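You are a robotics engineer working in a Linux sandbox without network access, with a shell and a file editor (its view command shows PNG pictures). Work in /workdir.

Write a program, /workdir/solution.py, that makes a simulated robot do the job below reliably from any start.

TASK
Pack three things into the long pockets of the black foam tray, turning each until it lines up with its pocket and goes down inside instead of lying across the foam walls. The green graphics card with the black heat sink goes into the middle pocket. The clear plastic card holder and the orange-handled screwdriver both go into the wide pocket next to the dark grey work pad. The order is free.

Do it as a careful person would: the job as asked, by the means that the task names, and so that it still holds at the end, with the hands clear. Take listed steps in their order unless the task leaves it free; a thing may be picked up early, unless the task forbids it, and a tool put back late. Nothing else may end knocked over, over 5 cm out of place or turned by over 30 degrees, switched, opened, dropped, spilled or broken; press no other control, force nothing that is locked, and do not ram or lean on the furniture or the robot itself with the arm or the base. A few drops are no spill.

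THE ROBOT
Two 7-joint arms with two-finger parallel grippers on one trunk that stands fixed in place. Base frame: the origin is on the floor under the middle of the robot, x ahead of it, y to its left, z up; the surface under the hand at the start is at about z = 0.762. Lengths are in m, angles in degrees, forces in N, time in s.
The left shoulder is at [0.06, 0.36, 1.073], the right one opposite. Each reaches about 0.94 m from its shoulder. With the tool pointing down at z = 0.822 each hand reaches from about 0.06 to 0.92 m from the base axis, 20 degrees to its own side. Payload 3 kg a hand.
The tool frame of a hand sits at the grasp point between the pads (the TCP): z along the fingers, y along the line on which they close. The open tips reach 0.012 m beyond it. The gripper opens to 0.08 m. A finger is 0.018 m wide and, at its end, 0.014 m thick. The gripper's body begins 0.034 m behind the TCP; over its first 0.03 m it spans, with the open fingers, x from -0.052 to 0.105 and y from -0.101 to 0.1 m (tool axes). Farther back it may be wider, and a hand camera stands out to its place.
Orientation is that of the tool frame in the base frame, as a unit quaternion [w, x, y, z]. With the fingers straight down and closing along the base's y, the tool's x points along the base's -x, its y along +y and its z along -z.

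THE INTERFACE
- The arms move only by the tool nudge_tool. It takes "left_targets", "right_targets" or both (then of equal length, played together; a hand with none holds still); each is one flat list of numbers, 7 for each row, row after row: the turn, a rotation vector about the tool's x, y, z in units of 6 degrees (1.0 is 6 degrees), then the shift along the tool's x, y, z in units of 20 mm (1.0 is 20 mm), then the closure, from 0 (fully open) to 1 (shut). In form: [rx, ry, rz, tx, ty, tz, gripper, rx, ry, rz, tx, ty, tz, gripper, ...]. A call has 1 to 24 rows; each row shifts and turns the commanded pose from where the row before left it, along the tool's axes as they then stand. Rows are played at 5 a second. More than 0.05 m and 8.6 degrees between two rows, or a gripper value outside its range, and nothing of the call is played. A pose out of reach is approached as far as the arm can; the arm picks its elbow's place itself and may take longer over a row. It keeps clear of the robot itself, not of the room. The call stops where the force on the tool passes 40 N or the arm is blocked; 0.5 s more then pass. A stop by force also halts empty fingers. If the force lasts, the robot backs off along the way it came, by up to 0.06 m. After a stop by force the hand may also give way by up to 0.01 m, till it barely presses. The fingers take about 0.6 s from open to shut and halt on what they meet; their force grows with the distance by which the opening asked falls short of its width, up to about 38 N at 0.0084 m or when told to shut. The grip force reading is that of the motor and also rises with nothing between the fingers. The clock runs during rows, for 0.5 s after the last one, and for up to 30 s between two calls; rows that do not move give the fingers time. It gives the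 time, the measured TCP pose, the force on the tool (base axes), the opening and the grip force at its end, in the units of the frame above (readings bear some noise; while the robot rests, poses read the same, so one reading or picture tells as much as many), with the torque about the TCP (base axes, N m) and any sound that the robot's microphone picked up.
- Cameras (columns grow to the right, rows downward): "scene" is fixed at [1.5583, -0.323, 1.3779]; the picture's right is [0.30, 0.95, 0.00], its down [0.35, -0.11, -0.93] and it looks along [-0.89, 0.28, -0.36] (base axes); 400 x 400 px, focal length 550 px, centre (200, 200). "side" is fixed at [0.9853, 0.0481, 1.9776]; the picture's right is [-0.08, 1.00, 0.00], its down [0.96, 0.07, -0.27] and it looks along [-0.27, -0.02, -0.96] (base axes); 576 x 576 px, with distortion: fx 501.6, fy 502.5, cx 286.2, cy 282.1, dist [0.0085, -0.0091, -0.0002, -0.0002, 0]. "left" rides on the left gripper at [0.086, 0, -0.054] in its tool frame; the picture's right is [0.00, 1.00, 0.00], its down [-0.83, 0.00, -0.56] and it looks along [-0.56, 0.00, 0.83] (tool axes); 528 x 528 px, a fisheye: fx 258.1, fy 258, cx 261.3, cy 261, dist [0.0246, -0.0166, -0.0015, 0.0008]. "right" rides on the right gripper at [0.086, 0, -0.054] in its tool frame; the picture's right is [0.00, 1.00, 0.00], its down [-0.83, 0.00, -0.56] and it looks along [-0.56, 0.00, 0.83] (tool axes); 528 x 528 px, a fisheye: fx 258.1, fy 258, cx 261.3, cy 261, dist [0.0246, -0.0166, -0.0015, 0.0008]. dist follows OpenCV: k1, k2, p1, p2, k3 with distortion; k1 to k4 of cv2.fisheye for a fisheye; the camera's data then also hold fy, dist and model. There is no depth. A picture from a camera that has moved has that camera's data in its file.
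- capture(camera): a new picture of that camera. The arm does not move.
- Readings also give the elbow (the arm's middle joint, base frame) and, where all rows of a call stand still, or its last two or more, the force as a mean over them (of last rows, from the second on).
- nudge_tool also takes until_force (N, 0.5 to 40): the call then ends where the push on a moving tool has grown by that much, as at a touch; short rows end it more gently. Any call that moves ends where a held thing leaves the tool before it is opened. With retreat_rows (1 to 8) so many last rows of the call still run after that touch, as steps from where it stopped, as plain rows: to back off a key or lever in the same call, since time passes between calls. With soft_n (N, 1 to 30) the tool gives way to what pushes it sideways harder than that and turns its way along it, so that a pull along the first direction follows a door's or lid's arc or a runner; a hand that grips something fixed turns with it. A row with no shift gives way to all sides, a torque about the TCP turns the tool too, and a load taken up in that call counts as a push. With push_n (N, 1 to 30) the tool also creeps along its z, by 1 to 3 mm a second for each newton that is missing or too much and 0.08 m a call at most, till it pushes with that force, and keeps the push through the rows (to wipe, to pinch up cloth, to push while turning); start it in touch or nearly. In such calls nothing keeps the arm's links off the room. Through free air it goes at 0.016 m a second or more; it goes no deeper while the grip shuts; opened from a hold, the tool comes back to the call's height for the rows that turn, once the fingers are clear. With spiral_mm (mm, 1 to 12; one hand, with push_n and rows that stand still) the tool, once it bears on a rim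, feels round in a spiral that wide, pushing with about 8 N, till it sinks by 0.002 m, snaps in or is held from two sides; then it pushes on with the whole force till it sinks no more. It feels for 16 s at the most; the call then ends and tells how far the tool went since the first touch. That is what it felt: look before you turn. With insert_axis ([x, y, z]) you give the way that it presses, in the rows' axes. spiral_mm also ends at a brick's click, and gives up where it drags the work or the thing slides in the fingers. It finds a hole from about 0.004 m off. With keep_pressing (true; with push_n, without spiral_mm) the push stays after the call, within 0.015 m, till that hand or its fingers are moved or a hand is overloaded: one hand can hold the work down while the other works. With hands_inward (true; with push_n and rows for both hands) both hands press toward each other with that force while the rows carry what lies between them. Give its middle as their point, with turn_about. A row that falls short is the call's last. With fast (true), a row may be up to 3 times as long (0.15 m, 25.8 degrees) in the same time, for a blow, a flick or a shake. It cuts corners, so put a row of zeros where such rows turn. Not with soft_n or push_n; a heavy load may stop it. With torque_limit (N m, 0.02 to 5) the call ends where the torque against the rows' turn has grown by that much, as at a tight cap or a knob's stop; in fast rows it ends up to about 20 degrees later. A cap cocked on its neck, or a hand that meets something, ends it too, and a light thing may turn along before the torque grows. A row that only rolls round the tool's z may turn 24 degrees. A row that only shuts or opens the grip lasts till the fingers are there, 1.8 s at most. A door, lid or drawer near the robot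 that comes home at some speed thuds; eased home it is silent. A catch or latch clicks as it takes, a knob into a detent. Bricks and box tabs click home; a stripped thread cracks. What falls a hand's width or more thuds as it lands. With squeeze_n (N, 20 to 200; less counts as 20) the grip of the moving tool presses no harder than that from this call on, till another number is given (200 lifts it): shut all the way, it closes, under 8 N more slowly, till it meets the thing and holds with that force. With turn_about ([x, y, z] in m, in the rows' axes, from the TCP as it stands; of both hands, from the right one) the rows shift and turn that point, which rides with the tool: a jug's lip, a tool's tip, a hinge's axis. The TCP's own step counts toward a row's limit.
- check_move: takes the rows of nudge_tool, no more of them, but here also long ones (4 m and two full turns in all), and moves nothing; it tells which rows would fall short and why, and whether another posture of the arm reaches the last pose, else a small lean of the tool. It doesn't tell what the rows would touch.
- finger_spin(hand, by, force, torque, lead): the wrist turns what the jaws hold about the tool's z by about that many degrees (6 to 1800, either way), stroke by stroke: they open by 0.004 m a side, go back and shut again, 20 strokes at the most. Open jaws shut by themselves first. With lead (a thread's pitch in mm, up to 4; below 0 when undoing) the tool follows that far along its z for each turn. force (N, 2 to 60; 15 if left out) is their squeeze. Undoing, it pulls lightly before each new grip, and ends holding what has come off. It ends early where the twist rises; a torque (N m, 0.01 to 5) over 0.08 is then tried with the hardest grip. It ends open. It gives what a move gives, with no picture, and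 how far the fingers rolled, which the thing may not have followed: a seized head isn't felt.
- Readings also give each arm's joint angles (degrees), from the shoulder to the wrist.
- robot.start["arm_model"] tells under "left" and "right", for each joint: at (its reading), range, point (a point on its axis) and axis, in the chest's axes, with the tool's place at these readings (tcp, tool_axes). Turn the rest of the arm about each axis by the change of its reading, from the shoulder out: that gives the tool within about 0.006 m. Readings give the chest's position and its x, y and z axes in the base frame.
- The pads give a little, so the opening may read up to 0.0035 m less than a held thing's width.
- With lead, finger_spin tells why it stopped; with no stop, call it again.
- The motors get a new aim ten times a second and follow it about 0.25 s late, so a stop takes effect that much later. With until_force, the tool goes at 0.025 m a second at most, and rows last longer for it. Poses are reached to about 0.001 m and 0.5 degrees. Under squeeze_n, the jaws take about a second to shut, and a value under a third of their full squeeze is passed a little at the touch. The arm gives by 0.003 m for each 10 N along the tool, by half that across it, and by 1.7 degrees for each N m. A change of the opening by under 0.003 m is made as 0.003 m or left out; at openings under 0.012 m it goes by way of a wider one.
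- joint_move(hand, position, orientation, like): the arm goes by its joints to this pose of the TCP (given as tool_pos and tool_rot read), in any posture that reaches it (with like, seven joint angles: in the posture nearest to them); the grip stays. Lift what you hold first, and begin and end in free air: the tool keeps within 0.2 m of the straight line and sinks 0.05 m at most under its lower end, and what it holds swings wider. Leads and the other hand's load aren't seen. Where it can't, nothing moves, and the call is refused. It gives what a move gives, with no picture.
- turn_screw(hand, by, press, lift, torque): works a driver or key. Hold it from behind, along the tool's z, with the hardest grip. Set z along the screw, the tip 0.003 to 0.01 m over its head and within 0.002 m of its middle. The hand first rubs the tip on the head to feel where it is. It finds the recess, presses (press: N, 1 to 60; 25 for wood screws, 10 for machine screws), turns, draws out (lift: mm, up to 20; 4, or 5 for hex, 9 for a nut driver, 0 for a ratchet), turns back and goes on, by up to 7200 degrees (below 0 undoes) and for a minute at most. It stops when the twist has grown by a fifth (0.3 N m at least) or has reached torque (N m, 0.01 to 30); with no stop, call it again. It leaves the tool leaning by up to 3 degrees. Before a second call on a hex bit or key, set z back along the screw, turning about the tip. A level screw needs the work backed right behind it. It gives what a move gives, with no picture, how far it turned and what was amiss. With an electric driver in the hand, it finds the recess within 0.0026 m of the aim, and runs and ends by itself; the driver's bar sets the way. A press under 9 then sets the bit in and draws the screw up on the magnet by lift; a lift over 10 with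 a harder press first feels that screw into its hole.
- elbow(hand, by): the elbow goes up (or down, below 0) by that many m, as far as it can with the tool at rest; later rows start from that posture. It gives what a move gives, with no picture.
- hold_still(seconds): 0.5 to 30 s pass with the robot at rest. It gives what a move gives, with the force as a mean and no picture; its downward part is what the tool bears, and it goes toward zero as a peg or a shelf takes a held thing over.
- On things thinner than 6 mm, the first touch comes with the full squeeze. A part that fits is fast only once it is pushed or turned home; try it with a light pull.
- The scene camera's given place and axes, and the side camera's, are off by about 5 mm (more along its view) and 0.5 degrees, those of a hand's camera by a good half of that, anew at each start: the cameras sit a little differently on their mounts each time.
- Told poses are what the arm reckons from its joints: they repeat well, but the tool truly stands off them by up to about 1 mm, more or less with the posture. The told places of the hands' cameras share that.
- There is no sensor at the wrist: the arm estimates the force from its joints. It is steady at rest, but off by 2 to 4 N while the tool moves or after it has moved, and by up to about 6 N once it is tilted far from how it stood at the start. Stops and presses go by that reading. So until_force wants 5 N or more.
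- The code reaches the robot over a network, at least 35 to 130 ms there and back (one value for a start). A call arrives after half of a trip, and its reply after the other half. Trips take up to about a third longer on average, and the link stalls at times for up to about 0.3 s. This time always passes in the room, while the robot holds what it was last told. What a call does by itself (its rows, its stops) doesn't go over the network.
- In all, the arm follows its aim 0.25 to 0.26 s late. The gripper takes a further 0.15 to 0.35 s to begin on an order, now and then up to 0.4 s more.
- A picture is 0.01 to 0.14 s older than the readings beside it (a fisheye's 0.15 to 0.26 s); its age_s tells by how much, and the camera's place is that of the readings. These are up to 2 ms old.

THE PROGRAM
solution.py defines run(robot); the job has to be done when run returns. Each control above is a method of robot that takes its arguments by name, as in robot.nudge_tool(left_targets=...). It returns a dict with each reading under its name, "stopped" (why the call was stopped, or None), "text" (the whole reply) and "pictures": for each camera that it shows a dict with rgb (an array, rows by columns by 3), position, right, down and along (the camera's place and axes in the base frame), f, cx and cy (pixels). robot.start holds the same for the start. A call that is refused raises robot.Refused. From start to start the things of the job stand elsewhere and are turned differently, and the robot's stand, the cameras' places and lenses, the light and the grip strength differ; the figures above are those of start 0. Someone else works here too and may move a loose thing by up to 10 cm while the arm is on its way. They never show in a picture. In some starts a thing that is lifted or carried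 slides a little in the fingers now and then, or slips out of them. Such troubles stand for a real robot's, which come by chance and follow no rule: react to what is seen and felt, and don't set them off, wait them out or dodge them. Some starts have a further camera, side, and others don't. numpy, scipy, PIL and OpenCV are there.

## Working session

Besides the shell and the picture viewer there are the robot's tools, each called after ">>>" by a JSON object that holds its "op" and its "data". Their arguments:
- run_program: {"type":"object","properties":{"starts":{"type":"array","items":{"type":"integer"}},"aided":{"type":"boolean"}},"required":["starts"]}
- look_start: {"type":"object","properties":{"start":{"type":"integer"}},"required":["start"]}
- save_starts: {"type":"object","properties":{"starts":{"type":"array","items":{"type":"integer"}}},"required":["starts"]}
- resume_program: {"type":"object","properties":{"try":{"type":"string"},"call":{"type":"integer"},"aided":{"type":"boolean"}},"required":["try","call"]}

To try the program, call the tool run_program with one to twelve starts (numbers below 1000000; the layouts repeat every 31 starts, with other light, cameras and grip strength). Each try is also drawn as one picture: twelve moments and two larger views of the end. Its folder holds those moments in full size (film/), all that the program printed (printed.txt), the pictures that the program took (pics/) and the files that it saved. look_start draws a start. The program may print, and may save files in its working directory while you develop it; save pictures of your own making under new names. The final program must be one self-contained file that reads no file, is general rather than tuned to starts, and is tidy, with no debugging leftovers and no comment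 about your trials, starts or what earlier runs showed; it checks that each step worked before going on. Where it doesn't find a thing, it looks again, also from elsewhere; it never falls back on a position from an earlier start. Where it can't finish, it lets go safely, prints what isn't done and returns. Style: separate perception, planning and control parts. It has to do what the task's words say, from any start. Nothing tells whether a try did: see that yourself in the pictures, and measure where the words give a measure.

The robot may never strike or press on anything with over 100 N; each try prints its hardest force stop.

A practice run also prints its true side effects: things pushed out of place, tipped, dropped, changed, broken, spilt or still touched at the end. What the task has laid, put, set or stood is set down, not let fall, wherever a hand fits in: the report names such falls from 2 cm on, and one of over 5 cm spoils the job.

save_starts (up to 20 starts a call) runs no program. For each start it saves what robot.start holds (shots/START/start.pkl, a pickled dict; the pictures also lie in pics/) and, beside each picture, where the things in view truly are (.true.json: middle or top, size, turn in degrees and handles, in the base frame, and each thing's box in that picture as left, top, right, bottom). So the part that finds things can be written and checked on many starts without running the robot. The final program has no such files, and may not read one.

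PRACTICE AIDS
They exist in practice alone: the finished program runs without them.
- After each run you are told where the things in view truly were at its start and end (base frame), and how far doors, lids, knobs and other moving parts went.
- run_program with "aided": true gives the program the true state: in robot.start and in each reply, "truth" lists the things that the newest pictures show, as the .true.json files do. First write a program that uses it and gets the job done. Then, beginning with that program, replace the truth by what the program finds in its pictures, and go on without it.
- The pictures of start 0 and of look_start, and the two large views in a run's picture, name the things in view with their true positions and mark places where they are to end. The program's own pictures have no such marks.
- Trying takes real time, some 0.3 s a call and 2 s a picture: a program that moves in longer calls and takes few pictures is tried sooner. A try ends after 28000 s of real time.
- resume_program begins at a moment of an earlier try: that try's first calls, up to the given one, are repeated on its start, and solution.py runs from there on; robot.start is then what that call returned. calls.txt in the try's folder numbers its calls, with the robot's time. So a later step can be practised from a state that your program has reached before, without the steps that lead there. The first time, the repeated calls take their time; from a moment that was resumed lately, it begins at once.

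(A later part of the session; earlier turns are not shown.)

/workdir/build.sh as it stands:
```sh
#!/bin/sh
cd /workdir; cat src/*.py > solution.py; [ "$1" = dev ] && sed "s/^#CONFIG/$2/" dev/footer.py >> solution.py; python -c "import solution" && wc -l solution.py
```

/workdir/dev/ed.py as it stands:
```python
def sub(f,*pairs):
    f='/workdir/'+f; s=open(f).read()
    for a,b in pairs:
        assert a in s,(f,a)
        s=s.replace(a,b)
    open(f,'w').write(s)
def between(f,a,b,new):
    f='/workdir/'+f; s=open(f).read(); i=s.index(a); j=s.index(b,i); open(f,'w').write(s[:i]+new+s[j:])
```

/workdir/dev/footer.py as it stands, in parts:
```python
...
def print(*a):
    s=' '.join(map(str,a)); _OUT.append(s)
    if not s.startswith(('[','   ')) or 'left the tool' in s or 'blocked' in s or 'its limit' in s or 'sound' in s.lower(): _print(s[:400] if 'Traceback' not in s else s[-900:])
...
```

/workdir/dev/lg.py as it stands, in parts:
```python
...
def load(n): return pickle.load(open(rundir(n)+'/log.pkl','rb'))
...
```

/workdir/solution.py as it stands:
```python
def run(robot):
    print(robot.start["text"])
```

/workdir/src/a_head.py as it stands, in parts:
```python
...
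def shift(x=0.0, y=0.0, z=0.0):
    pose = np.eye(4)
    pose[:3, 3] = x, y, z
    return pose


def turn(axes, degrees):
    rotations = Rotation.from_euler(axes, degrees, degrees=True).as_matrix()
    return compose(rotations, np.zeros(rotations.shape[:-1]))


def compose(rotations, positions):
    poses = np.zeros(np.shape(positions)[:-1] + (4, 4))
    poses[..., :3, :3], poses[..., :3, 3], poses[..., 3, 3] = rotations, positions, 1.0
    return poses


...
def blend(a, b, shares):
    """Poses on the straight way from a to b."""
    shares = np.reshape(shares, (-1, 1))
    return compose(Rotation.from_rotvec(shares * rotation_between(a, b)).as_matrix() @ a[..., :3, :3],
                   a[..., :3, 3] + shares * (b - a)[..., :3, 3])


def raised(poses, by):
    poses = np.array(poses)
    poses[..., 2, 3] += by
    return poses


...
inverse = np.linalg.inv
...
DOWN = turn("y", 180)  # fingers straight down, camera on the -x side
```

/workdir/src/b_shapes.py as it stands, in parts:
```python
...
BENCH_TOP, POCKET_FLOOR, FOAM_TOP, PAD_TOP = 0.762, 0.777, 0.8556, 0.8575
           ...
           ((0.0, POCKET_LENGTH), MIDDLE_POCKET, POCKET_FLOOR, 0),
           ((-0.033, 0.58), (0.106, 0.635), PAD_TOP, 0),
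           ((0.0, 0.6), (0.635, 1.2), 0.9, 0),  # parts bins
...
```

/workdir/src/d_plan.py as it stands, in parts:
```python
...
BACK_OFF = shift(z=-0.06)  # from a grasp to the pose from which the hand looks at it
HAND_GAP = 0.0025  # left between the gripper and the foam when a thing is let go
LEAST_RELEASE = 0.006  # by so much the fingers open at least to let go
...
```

```bash
cd /workdir/dev && python - <<'E'
from lg import *
L=load('12.25'); print(repr(L[8]['frame'].round(6).tolist()))
E
cd /workdir; cat src/a_head.py > solution.py; cat >> solution.py <<E
FRAME=np.array($(cd dev; python -c "
from lg import *
print(load('12.25')[8]['frame'].round(6).tolist())"))
def run(robot):
    r=robot.start
    def pose(): return FRAME@compose(Rotation.from_quat(np.roll(r['right_tool_rot'],-1)).as_matrix(),np.array(r['right_tool_pos']))
    def d(p): return (p[:3,3]*1000).round(1).tolist(), Rotation.from_matrix((p@inverse(DOWN))[:3,:3]).as_euler('ZYX',degrees=True).round(1).tolist()
    print(d(pose()),r['right_contact_force'],r['right_ft_torque'],r['right_width'])
    goal=shift(.0608,-.0005,.8292)@turn('ZYX',(-179.9,11.5,.4))@DOWN
    way=list(blend(pose(),goal,np.linspace(0,1,8)[1:]))+[raised(goal,-.001*k) for k in range(1,7)]
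    for g in way:
        m=inverse(pose())@g
        row=np.r_[np.degrees(Rotation.from_matrix(m[:3,:3]).as_rotvec())/6,m[:3,3]/.02,1].tolist()
        r=robot.nudge_tool(right_targets=row+[0,0,0,0,0,0,1]*3)
        print(d(pose()),r['right_contact_force'],r['right_ft_torque'],r['right_width'],r['stopped'])
        if abs(r['right_contact_force'][2])>10: break
E
```

```text
[[0.697982, -0.716115, 0.0, -0.626842], [0.716115, 0.697982, 0.0, -0.457708], [0.0, 0.0, 1.0, 0.0], [0.0, 0.0, 0.0, 1.0]]
```

>>> {"op": "resume_program", "data": {"try": "012_start25", "call": 44, "aided": true}}

```text
start 25: the program ran to its end; ended at 126 s after 12 calls; force stops 0; side effects: screwdriver is still touched; picture: runs/014_start25/film.png
truly, at the start (base frame, m): graphics card middle [0.689, 0.092, 0.77], turned -135.0 degrees; foam tray cable pocket top [0.852, -0.423, 0.777], turned -135.0 degrees; cross screwdriver middle [0.975, -0.164, 0.871], turned -47.0 degrees; foam tray screw pocket top [0.953, -0.322, 0.777], turned -135.0 degrees; clear card holder middle [0.766, 0.239, 0.784], turned -131.0 degrees; side panel middle [0.705, -0.464, 0.935], turned 45.0 degrees; wide drive power plug middle [0.749, -0.341, 0.78], turned 52.0 degrees
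truly, at the end (base frame, m): graphics card middle [0.714, -0.299, 0.788], turned 135.0 degrees; foam tray cable pocket top [0.852, -0.423, 0.777], turned -135.0 degrees; cross screwdriver middle [0.873, -0.24, 0.801], turned -45.0 degrees; foam tray screw pocket top [0.953, -0.322, 0.777], turned -135.0 degrees; clear card holder middle [0.766, 0.239, 0.784], turned -131.0 degrees; fan screw middle [0.838, -0.149, 0.78], turned -136.0 degrees; fan screw middle [0.826, -0.138, 0.78], turned -148.0 degrees; fan screw middle [0.85, -0.16, 0.78], turned -129.0 degrees; fan screw middle [0.83, -0.22, 0.78], turned 171.0 degrees; fan screw middle [0.861, -0.171, 0.78], turned -137.0 degrees; fan screw middle [0.873, -0.184, 0.78], turned -135.0 degrees; case screw middle [0.85, -0.241, 0.78], turned -96.0 degrees; fan plug middle [0.878, -0.205, 0.78], turned 42.0 degrees; case screw middle [0.891, -0.243, 0.78], turned -76.0 degrees; fan lead middle [0.95, -0.277, 0.778]; wide drive power plug middle [0.749, -0.341, 0.78], turned 52.0 degrees
truly, parts that move: fan rotor turns from 0 (shut) to 360 (open) degrees: -0 at the start, -0 to -0 on the way, -0 at the end; processor fan rotor turns from 0 (shut) to 360 (open) degrees: -0 at the start, -0 to -0 on the way, -0 at the end; power supply fan rotor turns from 0 (shut) to 360 (open) degrees: 0 at the start, 0 to 0 on the way, 0 at the end
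([60.5, -1.5, 837.1], [-180.0, 22.1, 0.1]) [-5.0, 1.4, 1.2] [-0.15, -0.58, 0.23] 0.0275
([59.7, -1.1, 835.2], [179.9, 20.5, 0.2]) [-3.6, 1.3, 1.9] [-0.16, -0.36, 0.14] 0.0275 None
([61.1, -1.5, 835.5], [179.9, 19.2, 0.3]) [-2.9, -0.3, 2.6] [-0.17, -0.36, 0.24] 0.0275 None
([60.9, -0.5, 833.7], [-179.8, 17.1, 0.1]) [-3.2, 1.0, 0.1] [-0.19, -0.29, 0.13] 0.0275 None
([60.0, -1.1, 832.2], [-179.7, 16.0, 0.3]) [-2.3, -0.4, 0.5] [-0.1, -0.2, 0.09] 0.0275 None
([61.7, -1.3, 831.1], [-179.9, 14.6, 0.3]) [-1.9, 1.1, -0.7] [-0.2, -0.26, 0.15] 0.0275 None
([60.0, -0.6, 830.5], [-179.9, 12.9, 0.3]) [-2.8, 1.2, -0.6] [-0.3, -0.42, 0.17] 0.0275 None
([60.9, -0.2, 829.5], [180.0, 11.7, 0.6]) [-1.3, 2.5, 0.1] [-0.22, -0.09, 0.2] 0.0275 None
([60.7, -0.5, 828.2], [-179.9, 11.5, 0.3]) [-2.1, 0.4, 1.0] [-0.15, -0.31, 0.16] 0.0275 None
([60.6, -0.6, 827.9], [-179.9, 11.4, 0.1]) [-5.0, -0.9, 3.6] [0.07, -0.39, 0.09] 0.0275 None
([60.8, -0.3, 827.9], [-179.8, 11.4, 0.1]) [-6.9, -2.5, 5.9] [0.46, -0.59, 0.25] 0.0275 None
([60.9, -0.2, 827.0], [-179.9, 11.6, -0.6]) [-7.6, -3.0, 9.2] [0.55, -0.84, 0.26] 0.0275 None
([60.9, -0.3, 827.0], [-179.9, 11.6, -0.6]) [-11.4, -4.4, 13.3] [1.12, -1.28, 0.61] 0.0275 None
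```

```bash
cd /workdir && grep -n "c11[0-9]\|c1[2-7][0-9]\|Trouble" runs/012_start29/trace.txt | cut -c1-250 | sed -n 1,70p
```

```text
51:Trouble with the card holder: it has slipped.
63:Trouble with the card holder: it has slipped.
75:Trouble with the card holder: it has slipped.
96:[261s c113] look: #18 right tool [-194.8, 97.4, 856.5] ypr[-110.8, -7.5, 0.1] q [30.0, 64.0, 15.0, 50.0, -12.0, 75.0, -162.0] (0.0)
97:[261s c113] sight: card holder True [-227.2, 93.9, 762.0] ypr[159.2, 0.0, 0.0] [0.77, 0.54, 0.78, 0.39, 0.78, 0.29, 0.3, 0.31, 0.28, 0.31, 0.33, 0.25, 0.78, 0.78, 0.77, 0.78] (0.9)
98:[261s c113] plan_transfer: right cost 3.5 grasp [-29.0, -8.0, 35.0] ypr[90.0, -8.0, 0.0] open 0.045 spot None (0.2)
100:[268s c116] creep: True short 0.2 F [0.0, -1.0, 0.6] w 0.0448 (0.0)
101:[270s c117] shut: w 0.0192 (0.0)
102:[273s c119] look: #19 right tool [-197.0, 98.7, 856.1] ypr[-110.8, -8.0, 0.2] q [30.0, 65.0, 16.0, 48.0, -13.0, 77.0, -162.0] (0.0)
103:[273s c119] check_held: card holder change [0.1, -0.4, 1.1] ypr[0.0, -0.8, -0.0] [0.47, 0.48, 0.47] w 0.0192 (0.2)
104:   stop c120: in row 5 (right hand): the held thing left the tool; the commanded pose  F [0.1, -0.9, -0.9] w 0.0 z 0.9183
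105:Trouble with the card holder: it has slipped.
106:[277s c121] shut: w 0.0 (0.0)
108:[282s c126] look: #20 right tool [-218.9, 116.3, 947.9] ypr[-119.8, 0.2, 0.2] q [32.0, 54.0, 15.0, 55.0, -13.0, 72.0, -150.0] (0.0)
109:[282s c126] sight: card holder True [-222.8, 113.1, 762.0] ypr[158.8, 0.0, 0.0] [0.82, 0.82, 0.51, 0.82, 0.82, 0.37, 0.48, 0.46, 0.2, 0.38, 0.37, 0.37, 0.82, 0.82, 0.82, 0.83] (0.9)
110:[282s c126] plan_transfer: right cost 4.7 grasp [-29.0, -8.0, 35.0] ypr[90.0, 0.0, 0.0] open 0.045 spot None (1.4)
112:[289s c130] look: #21 right tool [-195.1, 109.4, 856.9] ypr[-111.3, 0.3, -0.3] q [29.0, 59.0, 16.0, 60.0, -15.0, 63.0, -159.0] (0.0)
113:[289s c130] sight: card holder True [-223.1, 112.7, 762.0] ypr[159.0, 0.0, 0.0] [0.77, 0.45, 0.32, 0.52, 0.36, 0.78, 0.3, 0.33, 0.34, 0.32, 0.32, 0.31, 0.77, 0.77, 0.77, 0.77] (0.8)
114:[289s c130] plan_transfer: right cost 3.5 grasp [-29.0, -8.0, 35.0] ypr[90.0, 0.0, 0.0] open 0.045 spot None (0.2)
116:[296s c133] creep: True short 0.6 F [0.9, -0.2, 1.5] w 0.0448 (0.0)
117:[298s c134] shut: w 0.0192 (0.0)
118:[301s c136] look: #22 right tool [-195.1, 108.8, 857.1] ypr[-111.1, -0.0, -0.0] q [28.0, 59.0, 17.0, 60.0, -16.0, 63.0, -159.0] (0.0)
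120:Trouble with the card holder: it does not sit in the fingers as it should.
121:[302s c137] shut: w 0.0189 (0.0)
122:   stop c138: in row 6 (right hand): the force on the tool changed by as much as was a F [1.8, 0.4, -1.3] w 0.0189 z 0.8406
123:   stop c139: in row 4 (right hand): the force on the tool changed by as much as was a F [1.2, -0.6, -0.2] w 0.0189 z 0.8379
124:[305s c139] creep: False short 61.4 F [1.2, -0.6, -0.2] w 0.0189 (0.0)
125:[312s c144] look: #23 right tool [-211.0, 121.5, 948.1] ypr[-149.7, 0.6, 0.4] q [34.0, 56.0, 12.0, 51.0, -11.0, 74.0, -122.0] (0.0)
126:[312s c144] sight: card holder True [-213.9, 141.3, 762.0] ypr[155.8, 0.0, 0.0] [0.82, 0.82, 0.52, 0.82, 0.82, 0.27, 0.41, 0.34, 0.38, 0.33, 0.3, 0.25, 0.82, 0.82, 0.83, 0.82] (1.1)
127:[312s c144] plan_transfer: right cost 5.8 grasp [-29.0, -8.0, 35.0] ypr[90.0, 8.0, 0.0] open 0.045 spot None (3.4)
128:[322s c148] look: #24 right tool [-189.9, 129.1, 855.8] ypr[-114.4, 7.8, -0.3] q [29.0, 58.0, 16.0, 63.0, -19.0, 53.0, -154.0] (0.0)
129:[322s c148] sight: card holder True [-213.5, 141.1, 762.0] ypr[155.8, 0.0, 0.0] [0.8, 0.38, 0.53, 0.8, 0.27, 0.8, 0.33, 0.31, 0.34, 0.31, 0.2, 0.24, 0.8, 0.8, 0.8, 0.8] (1.0)
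130:[322s c148] plan_transfer: right cost 4.3 grasp [-29.0, -8.0, 35.0] ypr[90.0, 8.0, 0.0] open 0.045 spot None (0.0)
131:[329s c151] creep: True short 1.3 F [-0.6, -0.8, -0.6] w 0.0448 (0.0)
132:[330s c152] shut: w 0.0192 (0.0)
133:[334s c154] look: #25 right tool [-189.0, 128.4, 856.0] ypr[-113.9, 8.1, -0.0] q [28.0, 58.0, 16.0, 63.0, -20.0, 53.0, -154.0] (0.0)
134:[334s c154] check_held: card holder change [0.8, -0.4, 1.6] ypr[0.0, -2.3, 0.0] [0.08, 0.1, 0.08, 0.45, 0.45, 0.45] w 0.0192 (0.2)
135:[343s c158] look: #26 right tool [178.9, -9.9, 919.6] ypr[92.5, 1.0, -12.1] q [20.0, 54.0, -15.0, 60.0, 2.0, 60.0, -36.0] (0.0)
136:[343s c158] check_held: card holder change [0.0, 0.4, -0.1] ypr[-0.0, 3.6, -0.0] [0.49, 0.42, 0.42] w 0.0192 (0.1)
137:[343s c158] rims_offset: -1.4 (0.0)
138:[345s c159] plan_descent: cost 3.5 thing [214.1, 0.6, 801.8] ypr[-0.3, -9.0, 4.5] tool [179.9, -8.9, 832.5] ypr[89.3, 2.2, -9.0] swing 0 (0.0)
139:[350s c160] creep: True short 0.7 F [0.6, 0.6, -0.7] w 0.0192 (0.0)
140:[357s c164] look: #27 right tool [180.3, -8.6, 917.6] ypr[89.6, 2.4, -8.8] q [19.0, 59.0, -16.0, 52.0, 5.0, 67.0, -35.0] (0.0)
141:[357s c164] sight: card holder True [213.5, 6.0, 790.6] ypr[-5.7, 2.5, -15.6] [0.54, 0.54, 0.54, 0.53, 0.25, 0.23, 0.36, 0.29, 0.29, 0.36, 0.27, 0.36, 0.71, 0.71, 0.51, 0.71, 0.75] (0.9)
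143:[363s c167] look: #28 right tool [115.3, -83.6, 988.3] ypr[15.1, -0.2, 0.1] q [22.0, 32.0, -15.0, 86.0, 9.0, 63.0, 36.0] (0.0)
144:[363s c167] sight: graphics card True [82.1, -150.8, 777.0] ypr[179.5, 0.0, 0.0] [0.5, 0.29, 0.22, 0.22, 0.26, 0.21, 0.55, 0.31, 0.5, 0.55] (0.5)
145:[363s c167] sight: screwdriver True [84.5, 19.3, 792.6] ypr[-7.9, 2.5, 0.0] [0.7, 0.01, 0.69, 0.42, 0.36, 0.01, 0.7, 0.77, 0.69, 0.7] (0.3)
146:[363s c167] sight: card holder True [212.8, 2.2, 789.1] ypr[-2.5, 3.9, -11.1] [0.46, 0.34, 0.46, 0.28, 0.28, 0.24, 0.31, 0.32, 0.27, 0.3, 0.31, 0.29, 0.64, 0.63, 0.45, 0.65, 0.64] (0.9)
```

```bash
cd /workdir/dev && python lg.py 12.29:19n,21n,22n,23n,25n,26n
```

```text
(no output)
```

View /workdir/dev/m.png

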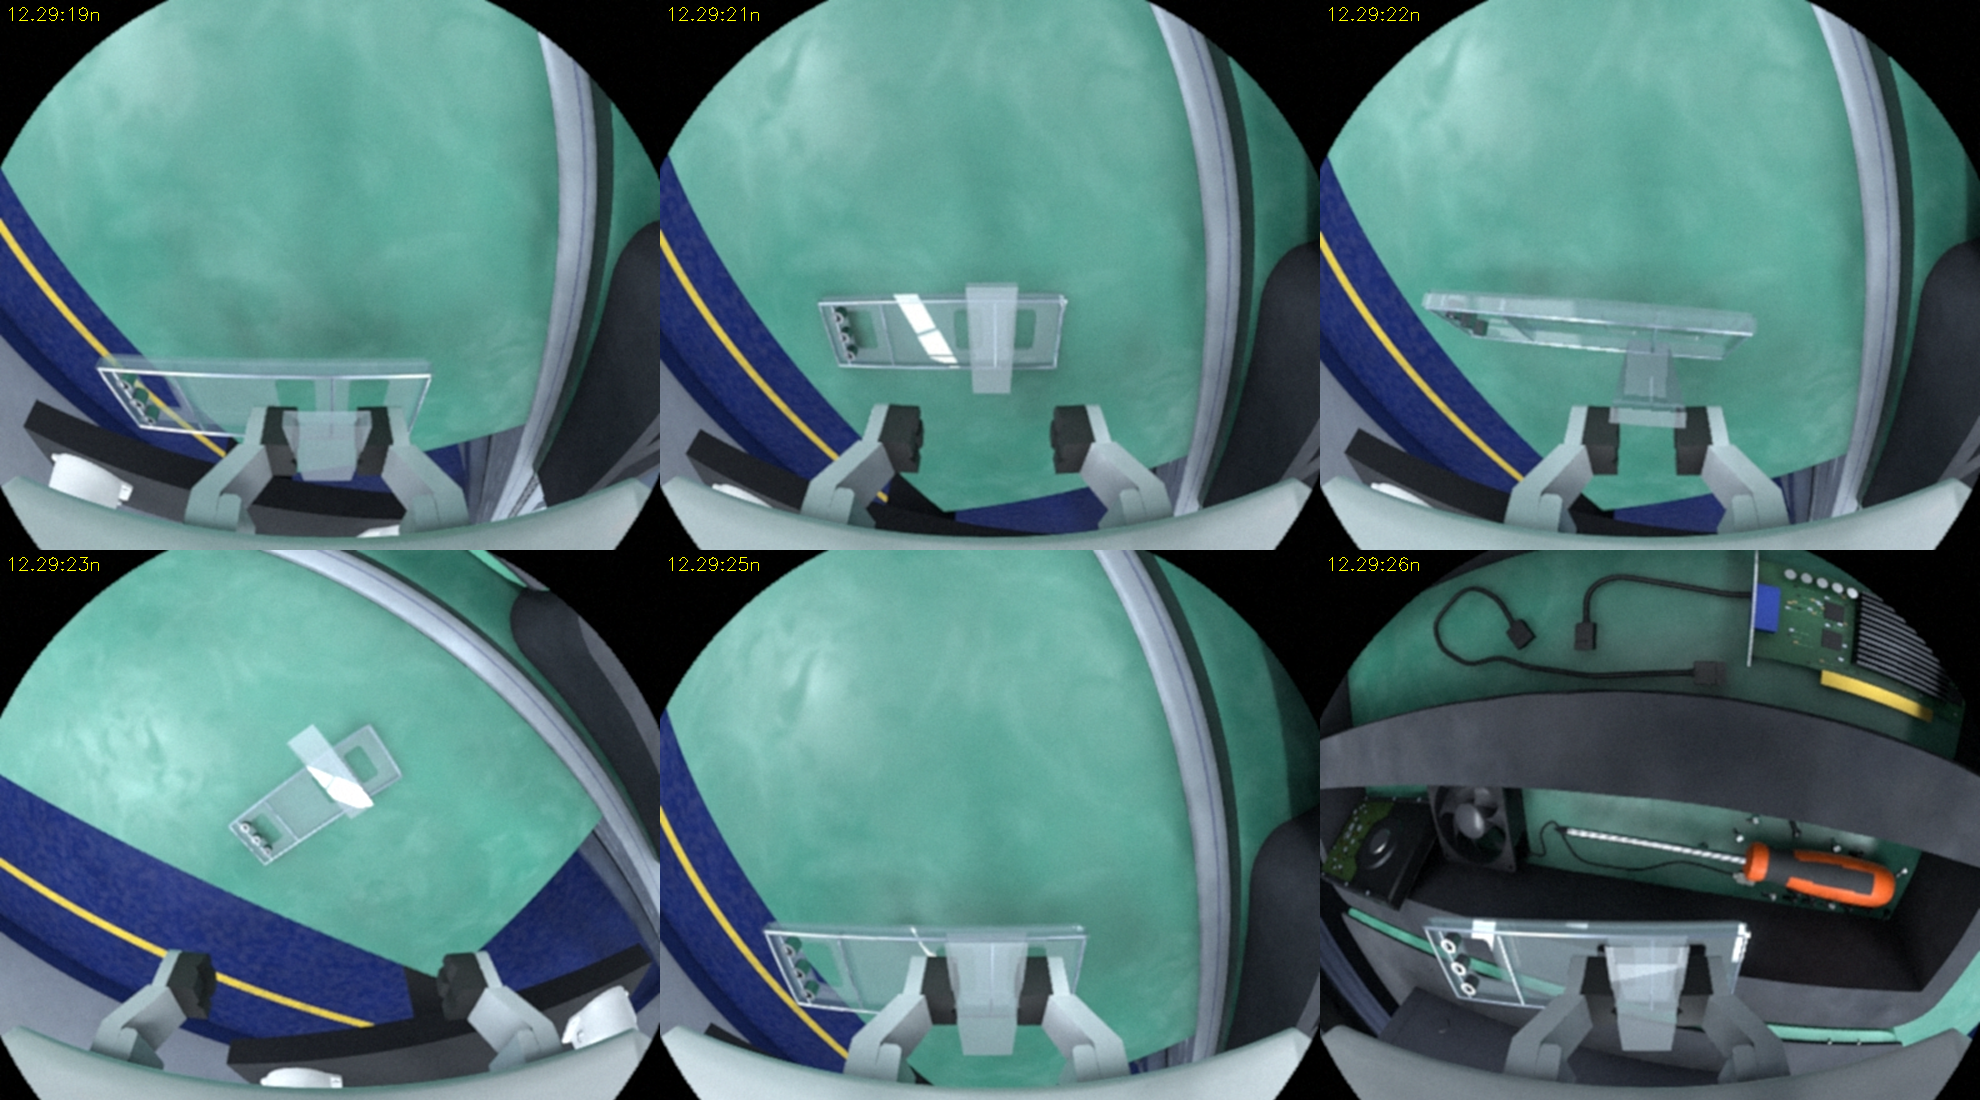

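```bash
cd /workdir/dev && python - <<'E'
from ed import *
sub('b_shapes.py',("((-0.033, 0.58), (0.106, 0.635), PAD_TOP, 0),","((-0.033, 0.58), (0.095, 0.635), PAD_TOP, 0),  # work pad, with room for its rim"))
sub('d_plan.py',("HAND_GAP = 0.0025","HAND_GAP = 0.003"))
E
cd /workdir; ./build.sh dev "DROP=dict(name='card holder',n=2); ONLY=['screwdriver','card holder']"
```

```text
1629 solution.pyTraceback (most recent call last):
  File "<stdin>", line 2, in <module>
  File "/workdir/dev/ed.py", line 2, in sub
    f='/workdir/'+f; s=open(f).read()
                       ~~~~^^^
FileNotFoundError: [Errno 2] No such file or directory: '/workdir/b_shapes.py'
```

>>> {"op": "run_program", "data": {"starts": [1,2,3,6,7,9], "aided": true}}

```text
start 1: the program ran to its end; ended at 449 s after 176 calls; force stops 1, the hardest at 40 N; side effects: none; picture: runs/015_start1/film.png
truly, at the start (base frame, m): graphics card middle [0.654, 0.128, 0.77], turned -135.0 degrees; foam tray cable pocket top [0.816, -0.388, 0.777], turned -135.0 degrees; cross screwdriver middle [0.94, -0.128, 0.871], turned -47.0 degrees; foam tray screw pocket top [0.918, -0.286, 0.777], turned -135.0 degrees; clear card holder middle [0.748, 0.312, 0.784], turned 86.0 degrees; side panel middle [0.67, -0.429, 0.935], turned 45.0 degrees; wide drive power plug middle [0.713, -0.306, 0.78], turned 52.0 degrees; data plug middle [0.779, -0.294, 0.78], turned 50.0 degrees; drive power cable middle [0.765, -0.354, 0.779]; card slot cover middle [0.965, 0.019, 0.921], turned -132.0 degrees; narrow supply plug middle [0.817, -0.363, 0.78], turned -46.0 degrees; data plug middle [0.845, -0.401, 0.78], turned -10.0 degrees; data cable middle [0.852, -0.406, 0.779]
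truly, at the end (base frame, m): graphics card middle [0.653, 0.128, 0.77], turned -135.0 degrees; foam tray cable pocket top [0.816, -0.388, 0.777], turned -135.0 degrees; cross screwdriver middle [0.832, -0.206, 0.788], turned -44.0 degrees; foam tray screw pocket top [0.918, -0.286, 0.777], turned -135.0 degrees; clear card holder middle [0.884, -0.244, 0.809], turned -137.0 degrees; side panel middle [0.67, -0.429, 0.935], turned 45.0 degrees
truly, parts that move: fan rotor turns from 0 (shut) to 360 (open) degrees: -0 at the start, -0 to -0 on the way, -0 at the end; power supply fan rotor turns from 0 (shut) to 360 (open) degrees: 0 at the start, 0 to 0 on the way, 0 at the end; processor fan rotor turns from 0 (shut) to 360 (open) degrees: -0 at the start, -0 to -0 on the way, -0 at the end
   stop c21: in row 5 (right hand): the force on the tool passed its limit at 40 N (t F [0.1, 0.2, -0.7] w 0.0273 z 0.83
DROP cross [-97.0, 10.7, 918.5] ypr[-139.9, -7.1, -1.2]
Trouble with the card holder: it has slipped.
DROP cross [-58.8, 5.4, 917.4] ypr[-158.3, -6.8, -1.8]
Trouble with the card holder: it has slipped.
Trouble with the card holder: it does not sit in the fingers as it should.
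Not packed: graphics card.
time 448.7 calls 172 cpu 84

start 2: the program ran to its end; ended at 188 s after 76 calls; force stops 0; side effects: none; picture: runs/015_start2/film.png
truly, at the start (base frame, m): graphics card middle [0.618, 0.163, 0.77], turned -135.0 degrees; foam tray cable pocket top [0.781, -0.352, 0.777], turned -135.0 degrees; cross screwdriver middle [0.904, -0.093, 0.871], turned -47.0 degrees; foam tray screw pocket top [0.883, -0.251, 0.777], turned -135.0 degrees; clear card holder middle [0.73, 0.344, 0.784], turned -93.0 degrees; side panel middle [0.634, -0.393, 0.935], turned 45.0 degrees; wide drive power plug middle [0.678, -0.271, 0.78], turned 52.0 degrees; data plug middle [0.744, -0.259, 0.78], turned 50.0 degrees; drive power cable middle [0.73, -0.319, 0.779]; narrow supply plug middle [0.782, -0.327, 0.78], turned -46.0 degrees; data plug middle [0.81, -0.365, 0.78], turned -10.0 degrees; fan plug middle [0.808, -0.135, 0.78], turned 42.0 degrees; data cable middle [0.817, -0.37, 0.779]; fan lead middle [0.879, -0.207, 0.778]
truly, at the end (base frame, m): graphics card middle [0.618, 0.163, 0.77], turned -135.0 degrees; foam tray cable pocket top [0.781, -0.352, 0.777], turned -135.0 degrees; cross screwdriver middle [0.783, -0.163, 0.789], turned -57.0 degrees; foam tray screw pocket top [0.883, -0.251, 0.777], turned -135.0 degrees; clear card holder middle [0.844, -0.212, 0.804], turned -140.0 degrees; side panel middle [0.634, -0.393, 0.935], turned 45.0 degrees
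truly, parts that move: fan rotor turns from 0 (shut) to 360 (open) degrees: -0 at the start, -0 to -0 on the way, -0 at the end; power supply fan rotor turns from 0 (shut) to 360 (open) degrees: 0 at the start, 0 to 0 on the way, 0 at the end
DROP hover [186.2, -8.7, 899.2] ypr[90.3, -2.0, 1.3]
Trouble with the card holder: it has slipped.
Not packed: graphics card.
time 188.0 calls 74 cpu 49

start 3: the program ran to its end; ended at 568 s after 212 calls; force stops 0; side effects: none; picture: runs/015_start3/film.png
truly, at the start (base frame, m): graphics card middle [0.618, 0.163, 0.77], turned -135.0 degrees; foam tray cable pocket top [0.781, -0.352, 0.777], turned -135.0 degrees; cross screwdriver middle [0.904, -0.093, 0.871], turned -47.0 degrees; foam tray screw pocket top [0.882, -0.251, 0.777], turned -135.0 degrees; clear card holder middle [0.658, 0.335, 0.784], turned 138.0 degrees; side panel middle [0.634, -0.393, 0.935], turned 45.0 degrees; wide drive power plug middle [0.678, -0.271, 0.78], turned 52.0 degrees; card slot cover middle [0.93, 0.054, 0.921], turned -132.0 degrees; drive power cable middle [0.73, -0.319, 0.779]; data plug middle [0.744, -0.259, 0.78], turned 50.0 degrees
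truly, at the end (base frame, m): graphics card middle [0.618, 0.163, 0.77], turned -135.0 degrees; foam tray cable pocket top [0.781, -0.352, 0.777], turned -135.0 degrees; cross screwdriver middle [0.823, -0.139, 0.793], turned -41.0 degrees; foam tray screw pocket top [0.882, -0.251, 0.777], turned -135.0 degrees; clear card holder middle [0.709, -0.083, 0.866], turned 75.0 degrees; side panel middle [0.634, -0.393, 0.935], turned 45.0 degrees
truly, parts that move: fan rotor turns from 0 (shut) to 360 (open) degrees: -0 at the start, -0 to -0 on the way, -0 at the end; processor fan rotor turns from 0 (shut) to 360 (open) degrees: -0 at the start, -0 to -0 on the way, -0 at the end; power supply fan rotor turns from 0 (shut) to 360 (open) degrees: 0 at the start, 0 to 0 on the way, 0 at the end; drive cage flap turns from 0 (shut) to 95 (open) degrees: -0 at the start, -0 to -0 on the way, -0 at the end
DROP cross [-92.4, -9.9, 913.4] ypr[175.4, -0.4, -0.1]
Trouble with the card holder: it has slipped.
   stop c70: in row 9 (right hand): the held thing left the tool; the commanded pose  F [1.0, 2.1, -1.3] w 0.0 z 0.8376
Trouble with the card holder: it has slipped.
DROP cross [11.0, -4.5, 920.4] ypr[137.9, 6.5, -1.8]
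Trouble with the card holder: it has slipped.
The card holder is not to be found.
Trouble with the card holder: it is no longer where it was.
Trouble with the card holder: it is no longer where it was.
The card holder is not to be found.
The card holder is not to be found.
Not packed: graphics card, card holder.
time 568.2 calls 208 cpu 174

start 6: the program ran to its end; ended at 271 s after 111 calls; force stops 0; side effects: none; picture: runs/015_start6/film.png
truly, at the start (base frame, m): graphics card middle [0.654, 0.128, 0.77], turned -135.0 degrees; foam tray cable pocket top [0.816, -0.388, 0.777], turned -135.0 degrees; cross screwdriver middle [0.94, -0.128, 0.871], turned -47.0 degrees; foam tray screw pocket top [0.918, -0.286, 0.777], turned -135.0 degrees; clear card holder middle [0.783, 0.268, 0.784], turned 148.0 degrees; side panel middle [0.67, -0.429, 0.935], turned 45.0 degrees; wide drive power plug middle [0.713, -0.306, 0.78], turned 52.0 degrees; drive power cable middle [0.765, -0.354, 0.779]; data plug middle [0.779, -0.294, 0.78], turned 50.0 degrees; narrow supply plug middle [0.817, -0.363, 0.78], turned -46.0 degrees
truly, at the end (base frame, m): graphics card middle [0.654, 0.128, 0.77], turned -135.0 degrees; foam tray cable pocket top [0.816, -0.388, 0.777], turned -135.0 degrees; cross screwdriver middle [0.833, -0.201, 0.788], turned -33.0 degrees; foam tray screw pocket top [0.918, -0.286, 0.777], turned -135.0 degrees; clear card holder middle [0.88, -0.257, 0.807], turned -133.0 degrees; side panel middle [0.67, -0.429, 0.935], turned 45.0 degrees
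truly, parts that move: fan rotor turns from 0 (shut) to 360 (open) degrees: -0 at the start, -0 to -0 on the way, -0 at the end; power supply fan rotor turns from 0 (shut) to 360 (open) degrees: 0 at the start, 0 to 0 on the way, 0 at the end; processor fan rotor turns from 0 (shut) to 360 (open) degrees: -0 at the start, -0 to -0 on the way, -0 at the end
DROP cross [40.0, -12.7, 916.4] ypr[79.5, -6.8, -4.5]
Trouble with the card holder: it has slipped.
DROP cross [70.6, 27.1, 890.7] ypr[95.5, 9.9, -2.0]
Trouble with the card holder: it has slipped.
Not packed: graphics card.
time 270.9 calls 107 cpu 59

start 7: the program ran to its end; ended at 602 s after 191 calls; force stops 0; side effects: none; picture: runs/015_start7/film.png
truly, at the start (base frame, m): graphics card middle [0.583, 0.057, 0.77], turned -135.0 degrees; foam tray cable pocket top [0.746, -0.459, 0.777], turned -135.0 degrees; cross screwdriver middle [0.869, -0.199, 0.871], turned -47.0 degrees; foam tray screw pocket top [0.847, -0.357, 0.777], turned -135.0 degrees; clear card holder middle [0.703, 0.222, 0.784], turned -45.0 degrees; side panel middle [0.599, -0.499, 0.935], turned 45.0 degrees; card slot cover middle [0.894, -0.052, 0.921], turned -132.0 degrees; wide drive power plug middle [0.643, -0.377, 0.78], turned 52.0 degrees; drive power cable middle [0.694, -0.425, 0.779]; data plug middle [0.708, -0.365, 0.78], turned 50.0 degrees; power supply fan rotor middle [1.055, 0.114, 0.963], turned to 0.0 degrees (shut 0.0, open 360.0); narrow supply plug middle [0.746, -0.433, 0.78], turned -46.0 degrees; processor fan rotor middle [1.03, -0.055, 0.924], turned to -0.0 degrees (shut 0.0, open 360.0)
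truly, at the end (base frame, m): graphics card middle [0.583, 0.057, 0.77], turned -135.0 degrees; foam tray cable pocket top [0.746, -0.459, 0.777], turned -135.0 degrees; cross screwdriver middle [0.729, -0.267, 0.788], turned 130.0 degrees; foam tray screw pocket top [0.847, -0.357, 0.777], turned -135.0 degrees; clear card holder middle [0.675, 0.012, 0.778], turned 112.0 degrees; side panel middle [0.599, -0.499, 0.935], turned 45.0 degrees
truly, parts that move: power supply fan rotor turns from 0 (shut) to 360 (open) degrees: 0 at the start, 0 to 0 on the way, 0 at the end; processor fan rotor turns from 0 (shut) to 360 (open) degrees: -0 at the start, -0 to -0 on the way, -0 at the end; fan rotor turns from 0 (shut) to 360 (open) degrees: -0 at the start, -0 to -0 on the way, -0 at the end; drive cage flap turns from 0 (shut) to 95 (open) degrees: -0 at the start, -0 to -0 on the way, -0 at the end
DROP cross [-23.2, 43.3, 912.5] ypr[140.3, -0.2, 0.2]
Trouble with the card holder: it has slipped.
Trouble with the card holder: no hand can take it as it lies.
Trouble with the card holder: no hand can take it as it lies.
Trouble with the card holder: no hand can take it as it lies.
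Trouble with the card holder: no hand can take it as it lies.
Trouble with the card holder: no hand can take it as it lies.
Trouble with the card holder: no hand can take it as it lies.
Trouble with the card holder: no hand can take it as it lies.
Trouble with the card holder: no hand can take it as it lies.
Trouble with the card holder: no hand can take it as it lies.
Trouble with the card holder: no hand can take it as it lies.
Trouble with the card holder: no hand can take it as it lies.
Trouble with the card holder: no hand can take it as it lies.
Trouble with the card holder: no hand can take it as it lies.
Trouble with the card holder: no hand can take it as it lies.
Trouble with the card holder: no hand can take it as it lies.
Trouble with the card holder: no hand can take it as it lies.
Trouble with the card holder: no hand can take it as it lies.
Trouble with the card holder: no hand can take it as it lies.
Trouble with the card holder: no hand can take it as it lies.
Trouble with the card holder: no hand can take it as it lies.
Trouble with the card holder: no hand can take it as it lies.
Trouble with the card holder: no hand can take it as it lies.
Trouble with the card holder: no hand can take it as it lies.
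Trouble with the card holder: no hand can take it as it lies.
Trouble with the card holder: no hand can take it as it lies.
Not packed: graphics card, card holder.
time 601.9 calls 189 cpu 235

start 9: the program ran to its end; ended at 215 s after 95 calls; force stops 0; side effects: none; picture: runs/015_start9/film.png
truly, at the start (base frame, m): graphics card middle [0.654, 0.128, 0.77], turned -135.0 degrees; foam tray cable pocket top [0.816, -0.388, 0.777], turned -135.0 degrees; cross screwdriver middle [0.94, -0.128, 0.871], turned -47.0 degrees; foam tray screw pocket top [0.918, -0.286, 0.777], turned -135.0 degrees; clear card holder middle [0.791, 0.181, 0.784], turned -52.0 degrees; side panel middle [0.67, -0.429, 0.935], turned 45.0 degrees; wide drive power plug middle [0.713, -0.306, 0.78], turned 52.0 degrees; drive power cable middle [0.765, -0.354, 0.779]; card slot cover middle [0.965, 0.019, 0.921], turned -132.0 degrees; data plug middle [0.779, -0.294, 0.78], turned 50.0 degrees; fan screw middle [0.739, -0.105, 0.78], turned -75.0 degrees; narrow supply plug middle [0.817, -0.363, 0.78], turned -46.0 degrees; fan screw middle [0.796, -0.164, 0.78], turned 40.0 degrees; case screw middle [0.814, -0.205, 0.78], turned -96.0 degrees; fan screw middle [0.79, -0.137, 0.78], turned 128.0 degrees; fan screw middle [0.814, -0.177, 0.78], turned -156.0 degrees
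truly, at the end (base frame, m): graphics card middle [0.654, 0.128, 0.77], turned -135.0 degrees; foam tray cable pocket top [0.816, -0.388, 0.777], turned -135.0 degrees; cross screwdriver middle [0.813, -0.202, 0.793], turned -60.0 degrees; foam tray screw pocket top [0.918, -0.286, 0.777], turned -135.0 degrees; clear card holder middle [0.882, -0.245, 0.804], turned -140.0 degrees; side panel middle [0.67, -0.429, 0.935], turned 45.0 degrees
truly, parts that move: power supply fan rotor turns from 0 (shut) to 360 (open) degrees: 0 at the start, 0 to 0 on the way, 0 at the end
DROP high [-228.0, 144.2, 914.8] ypr[88.6, -7.8, 0.0]
Trouble with the card holder: it has slipped.
DROP hover [178.5, -7.1, 896.7] ypr[88.2, -8.4, -4.5]
Trouble with the card holder: it has slipped.
Not packed: graphics card.
time 214.6 calls 91 cpu 47
```

```bash
cd /workdir/dev && python - <<'E'
from ed import *
sub('src/b_shapes.py',("((-0.033, 0.58), (0.106, 0.635), PAD_TOP, 0),","((-0.033, 0.58), (0.095, 0.635), PAD_TOP, 0),  # work pad, with room for its rim"))
sub('src/d_plan.py',("HAND_GAP = 0.0025","HAND_GAP = 0.003"))
E
cd /workdir; grep -l "left the tool" runs/*/trace.txt | while read f; do echo $f; grep -B3 "left the tool" $f | grep -v "^--" | grep -v "check_held\|creep" | cut -c1-150; done
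```

```text
runs/008_start4/trace.txt
[179s c71] grip: True w 0.0192 (0.0)
[182s c73] look: #13 left tool [-182.3, 407.6, 856.8] ypr[-116.9, -0.4, 0.2] q [8.0, 64.0, -5.0, 49.0, 5.0, 67.0, -158.0] (0.0)
   stop c74: stopped in row 10 (left hand): the held thing left the tool; the comma F [-0.5, 1.5, 1.3] w 0.0 z 0.8591
runs/009_start11/trace.txt
[192s] elbow right pred [33.0, 56.0, 17.0, 66.0, -16.0, 61.0, -74.0] real [33.0, 56.0, 16.0, 65.0, -16.0, 61.0, -75.0] sw 14 -> [33.0, 56.0, 16.0, 65.
[199s c76] grip: True w 0.0191 (0.0)
   stop c77: in row 11 (right hand): the held thing left the tool; the commanded pose F [-0.8, 0.7, -1.0] w 0.0 z 0.843
runs/009_start8/trace.txt
[222s c88] plan_transfer: left cost 4.4 grasp [-29.0, -8.0, 35.0] ypr[-90.0, 0.0, 0.0] open 0.045 spot [-229.8, 198.4, 762.0] ypr[100.0, 0.0, 0.0] (0.
[229s c91] grip: True w 0.0192 (0.0)
   stop c92: in row 9 (left hand): the held thing left the tool; the commanded pose i F [-0.3, -1.2, -0.8] w 0.0 z 0.8323
runs/010_start22/trace.txt
[180s c71] plan_transfer: left cost 6.6 grasp [12.0, 12.0, 15.0] ypr[-180.0, 0.0, 0.0] open 0.068 spot [-197.5, 122.6, 762.0] ypr[160.0, 0.0, 0.0] (0.
[189s c74] grip: True w 0.047 (0.0)
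   stop c75: in row 12 (left hand): the held thing left the tool; the commanded pose  F [-0.5, -0.8, -0.6] w 0.0356 z 0.8306
[222s c87] grip: True w 0.047 (0.0)
[226s c89] look: #16 left tool [-162.9, 348.0, 837.2] ypr[-18.9, 0.2, 0.0] q [0.0, 56.0, 6.0, 66.0, -6.0, 58.0, -57.0] (0.0)
   stop c90: in row 9 (left hand): the held thing left the tool; the commanded pose i F [0.3, 0.1, -0.3] w 0.0 z 0.8389
[263s c103] grip: True w 0.0194 (0.0)
[267s c105] look: #19 right tool [-160.0, 173.3, 854.4] ypr[-110.0, 15.9, 0.4] q [38.0, 63.0, 4.0, 56.0, -11.0, 46.0, -159.0] (0.0)
   stop c107: in row 6 (right hand): the held thing left the tool; the commanded pose  F [-1.1, 3.2, 0.1] w 0.0 z 0.9126
runs/011_start22/trace.txt
[188s c72] shut: w 0.0194 (0.0)
[191s c74] look: #13 right tool [-164.7, 124.4, 857.2] ypr[-110.7, -0.1, 0.4] q [33.0, 61.0, 13.0, 56.0, -13.0, 65.0, -160.0] (0.0)
   stop c76: in row 11 (right hand): the held thing left the tool; the commanded pose F [-1.8, 1.6, -0.7] w 0.0 z 0.9137
[271s c106] shut: w 0.0194 (0.0)
[275s c108] look: #19 right tool [-138.1, 108.0, 857.1] ypr[-150.4, -0.3, -0.2] q [42.0, 56.0, -6.0, 64.0, 6.0, 60.0, -130.0] (0.0)
   stop c109: in row 4 (right hand): the held thing left the tool; the commanded pose  F [-1.4, 1.2, -2.1] w 0.0 z 0.9129
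runs/011_start24/trace.txt
[326s c128] plan_transfer: left cost 3.8 grasp [-29.0, -8.0, 35.0] ypr[-90.0, 0.0, 0.0] open 0.045 spot [-229.8, 122.6, 762.0] ypr[140.0, 0.0, 0.0] (0
[333s c131] shut: w 0.019 (0.0)
   stop c132: in row 14 (left hand): the held thing left the tool; the commanded pose  F [-1.2, 0.1, -0.5] w 0.0 z 0.8571
runs/011_start28/trace.txt
[336s] elbow right pred [27.0, 62.0, 20.0, 55.0, -12.0, 70.0, -123.0] real [27.0, 62.0, 20.0, 54.0, -12.0, 70.0, -123.0] sw 17 -> [35.0, 60.0, 4.0, 55
[343s c134] shut: w 0.0192 (0.0)
   stop c135: in row 13 (right hand): the held thing left the tool; the commanded pose F [0.0, 0.1, -1.9] w 0.0 z 0.8546
runs/012_start25/trace.txt
[238s c95] plan_transfer: right cost 4.2 grasp [-29.0, -8.0, 35.0] ypr[90.0, -8.0, 0.0] open 0.045 spot None (0.1)
[246s c98] shut: w 0.0195 (0.0)
   stop c99: in row 7 (right hand): the held thing left the tool; the commanded pose  F [-0.7, 2.3, 0.9] w 0.0 z 0.8244
runs/012_start29/trace.txt
[136s c54] plan_transfer: left cost 7.5 grasp [12.0, 12.0, 15.0] ypr[-180.0, 0.0, 0.0] open 0.068 spot [-229.8, 84.7, 762.0] ypr[160.0, 0.0, 0.0] (0.5
[144s c57] shut: w 0.0466 (0.0)
   stop c58: in row 9 (left hand): the held thing left the tool; the commanded pose i F [-0.2, -0.8, -0.2] w 0.0366 z 0.8137
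[161s c67] plan_transfer: left cost 7.5 grasp [12.0, 12.0, 15.0] ypr[-180.0, 0.0, 0.0] open 0.068 spot [-229.8, 122.6, 762.0] ypr[160.0, 0.0, 0.0] (0.
[169s c70] shut: w 0.0466 (0.0)
   stop c71: in row 6 (left hand): the held thing left the tool; the commanded pose i F [0.4, 0.3, -1.8] w 0.0089 z 0.8016
[191s c81] plan_transfer: left cost 7.4 grasp [12.0, 12.0, 15.0] ypr[-180.0, 0.0, 0.0] open 0.068 spot [-229.8, 84.7, 762.0] ypr[160.0, 0.0, 0.0] (0.2
[199s c84] shut: w 0.0466 (0.0)
   stop c85: in row 9 (left hand): the held thing left the tool; the commanded pose i F [-0.2, 0.2, -1.1] w 0.0366 z 0.817
[270s c117] shut: w 0.0192 (0.0)
[273s c119] look: #19 right tool [-197.0, 98.7, 856.1] ypr[-110.8, -8.0, 0.2] q [30.0, 65.0, 16.0, 48.0, -13.0, 77.0, -162.0] (0.0)
   stop c120: in row 5 (right hand): the held thing left the tool; the commanded pose  F [0.1, -0.9, -0.9] w 0.0 z 0.9183
runs/015_start3/trace.txt
[172s c66] plan_transfer: right cost 0.7 grasp [-29.0, -8.0, 35.0] ypr[-90.0, 8.0, 0.0] open 0.045 spot None (0.0)
[179s c69] shut: w 0.0194 (0.0)
   stop c70: in row 9 (right hand): the held thing left the tool; the commanded pose  F [1.0, 2.1, -1.3] w 0.0 z 0.8376
```

```bash
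cd /workdir; grep -A14 "DROP cross \[11" runs/015_start3/trace.txt | cut -c1-230; echo; grep -A8 "DROP cross" runs/015_start7/trace.txt | cut -c1-230; grep -n "plan_descent" runs/015_start1/trace.txt | head -1
```

```text
DROP cross [11.0, -4.5, 920.4] ypr[137.9, 6.5, -1.8]
Trouble with the card holder: it has slipped.
[215s c87] shut: w 0.0 (0.0)
[229s c93] look: #15 right tool [18.0, -63.8, 1076.9] ypr[59.8, -0.1, 0.0] q [31.0, 18.0, -11.0, 94.0, 3.0, 68.0, 5.0] (0.0)
[229s c93] sight: card holder False [43.8, -19.7, 861.5] ypr[-149.8, 2.4, -4.9] [0.48, 0.47, 0.41, 0.43, 0.45, 0.42, 0.41, 0.45, 0.33, 0.44, 0.47, 0.36, 0.49, 0.58, 0.17, 0.2, 0.21] (0.9)
[229s c93] sight: card holder False [43.8, -19.7, 861.5] ypr[-149.8, 2.4, -4.9] [0.23, 0.48, 0.47, 0.46, 0.41, 0.43, 0.32, 0.45, 0.34, 0.44, 0.44, 0.41, 0.48, 0.59, 0.24, 0.58, 0.38, 0.52, 0.49, 0.49, 0.48, 0.19, 0.21, 0.2] (5.4)
[239s c95] look: #16 right tool [-17.2, -35.6, 997.7] ypr[15.2, -15.1, -0.1] q [44.0, 21.0, -17.0, 105.0, -9.0, 47.0, 64.0] (0.0)
[239s c95] sight: card holder False [43.8, -19.7, 861.5] ypr[-149.8, 2.4, -4.9] [0.27, 0.32, 0.25, 0.36, 0.27, 0.29, 0.28, 0.19, 0.36, 0.21, 0.21, 0.25, 0.37, 0.49, 0.11, 0.23, 0.13] (1.7)
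[239s c95] sight: card holder False [43.8, -19.7, 861.5] ypr[-149.8, 2.4, -4.9] [0.26, 0.32, 0.33, 0.26, 0.25, 0.33, 0.3, 0.3, 0.32, 0.17, 0.21, 0.32, 0.48, 0.48, 0.32, 0.32, 0.48, 0.51, 0.3, 0.48, 0.44, 0.44, 0.47, 0.48, 0.36, 0.
[248s] elbow right pred [30.0, 35.0, -19.0, 62.0, 11.0, 85.0, 74.0] real [31.0, 35.0, -20.0, 62.0, 12.0, 84.0, 73.0] sw 12 -> [31.0, 35.0, -20.0, 62.0, 12.0, 84.0, 73.0] sw 12 dt 0.9 moved 0.2
[249s c98] look: #17 right tool [87.7, -11.9, 1123.9] ypr[-14.9, 0.2, 0.3] q [31.0, 35.0, -20.0, 62.0, 12.0, 84.0, 73.0] (0.0)
[249s c98] sight: card holder False [43.8, -19.7, 861.5] ypr[-149.8, 2.4, -4.9] [0.38, 0.42, 0.45, 0.39, 0.44, 0.45, 0.42, 0.51, 0.45, 0.48, 0.36, 0.51, 0.55, 0.6, 0.19, 0.28, 0.23] (2.8)
[254s c101] look: #18 right tool [138.7, 7.4, 976.3] ypr[-15.0, 0.2, 0.0] q [26.0, 48.0, -18.0, 62.0, 14.0, 72.0, 70.0] (0.0)
[254s c101] sight: card holder False [43.8, -19.7, 861.5] ypr[-149.8, 2.4, -4.9] [0.28, 0.24, 0.21, 0.23, 0.2, 0.21, 0.34, 0.31, 0.28, 0.29, 0.3, 0.25, 0.41, 0.33, 0.17, 0.3, 0.26] (1.7)
[261s c103] look: #19 right tool [165.4, -101.2, 997.3] ypr[89.9, -0.1, -0.1] q [14.0, 28.0, -5.0, 90.0, 3.0, 62.0, -37.0] (0.0)

DROP cross [-23.2, 43.3, 912.5] ypr[140.3, -0.2, 0.2]
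Trouble with the card holder: it has slipped.
[183s c66] shut: w 0.0 (0.0)
[194s c71] look: #10 right tool [77.7, 21.8, 1010.4] ypr[74.8, 0.1, -0.3] q [25.0, 28.0, -14.0, 89.0, 7.0, 63.0, -20.0] (0.0)
[194s c71] sight: card holder False [84.3, 40.0, 856.5] ypr[34.1, 0.4, -0.7] [0.21, 0.26, 0.35, 0.38, 0.29, 0.29, 0.31, 0.29, 0.22, 0.24, 0.21, 0.27, 0.38, 0.36, 0.16, 0.42] (1.0)
[194s c71] sight: card holder False [84.3, 40.0, 856.5] ypr[34.1, 0.4, -0.7] [0.22, 0.21, 0.26, 0.26, 0.24, 0.35, 0.26, 0.24, 0.15, 0.14, 0.16, 0.24, 0.36, 0.29, 0.29, 0.29, 0.37, 0.37, 0.22, 0.37, 0.48, 0.39, 0.16, 0.42] (4.9)
[203s c73] look: #11 right tool [127.0, -7.4, 998.4] ypr[134.7, -15.0, 0.4] q [5.0, 28.0, -0.0, 90.0, 18.0, 61.0, -93.0] (0.0)
[203s c73] sight: card holder False [84.3, 40.0, 856.5] ypr[34.1, 0.4, -0.7] [0.34, 0.26, 0.29, 0.31, 0.25, 0.25, 0.37, 0.24, 0.3, 0.26, 0.32, 0.22, 0.35, 0.39, 0.15, 0.15] (1.5)
[203s c73] sight: card holder False [84.3, 40.0, 856.5] ypr[34.1, 0.4, -0.7] [0.33, 0.27, 0.19, 0.19, 0.33, 0.25, 0.23, 0.27, 0.42, 0.25, 0.14, 0.19, 0.39, 0.35, 0.25, 0.35, 0.23, 0.3, 0.34, 0.3, 0.31, 0.33, 0.16, 0.31] (4.2)
22:[56s c19] plan_descent: cost 1.2 thing [73.2, 1.0, 813.6] ypr[1.0, 10.4, -0.1] tool [36.7, 0.3, 829.4] ypr[-179.3, 12.4, 0.2] swing 21 (0.0)
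```

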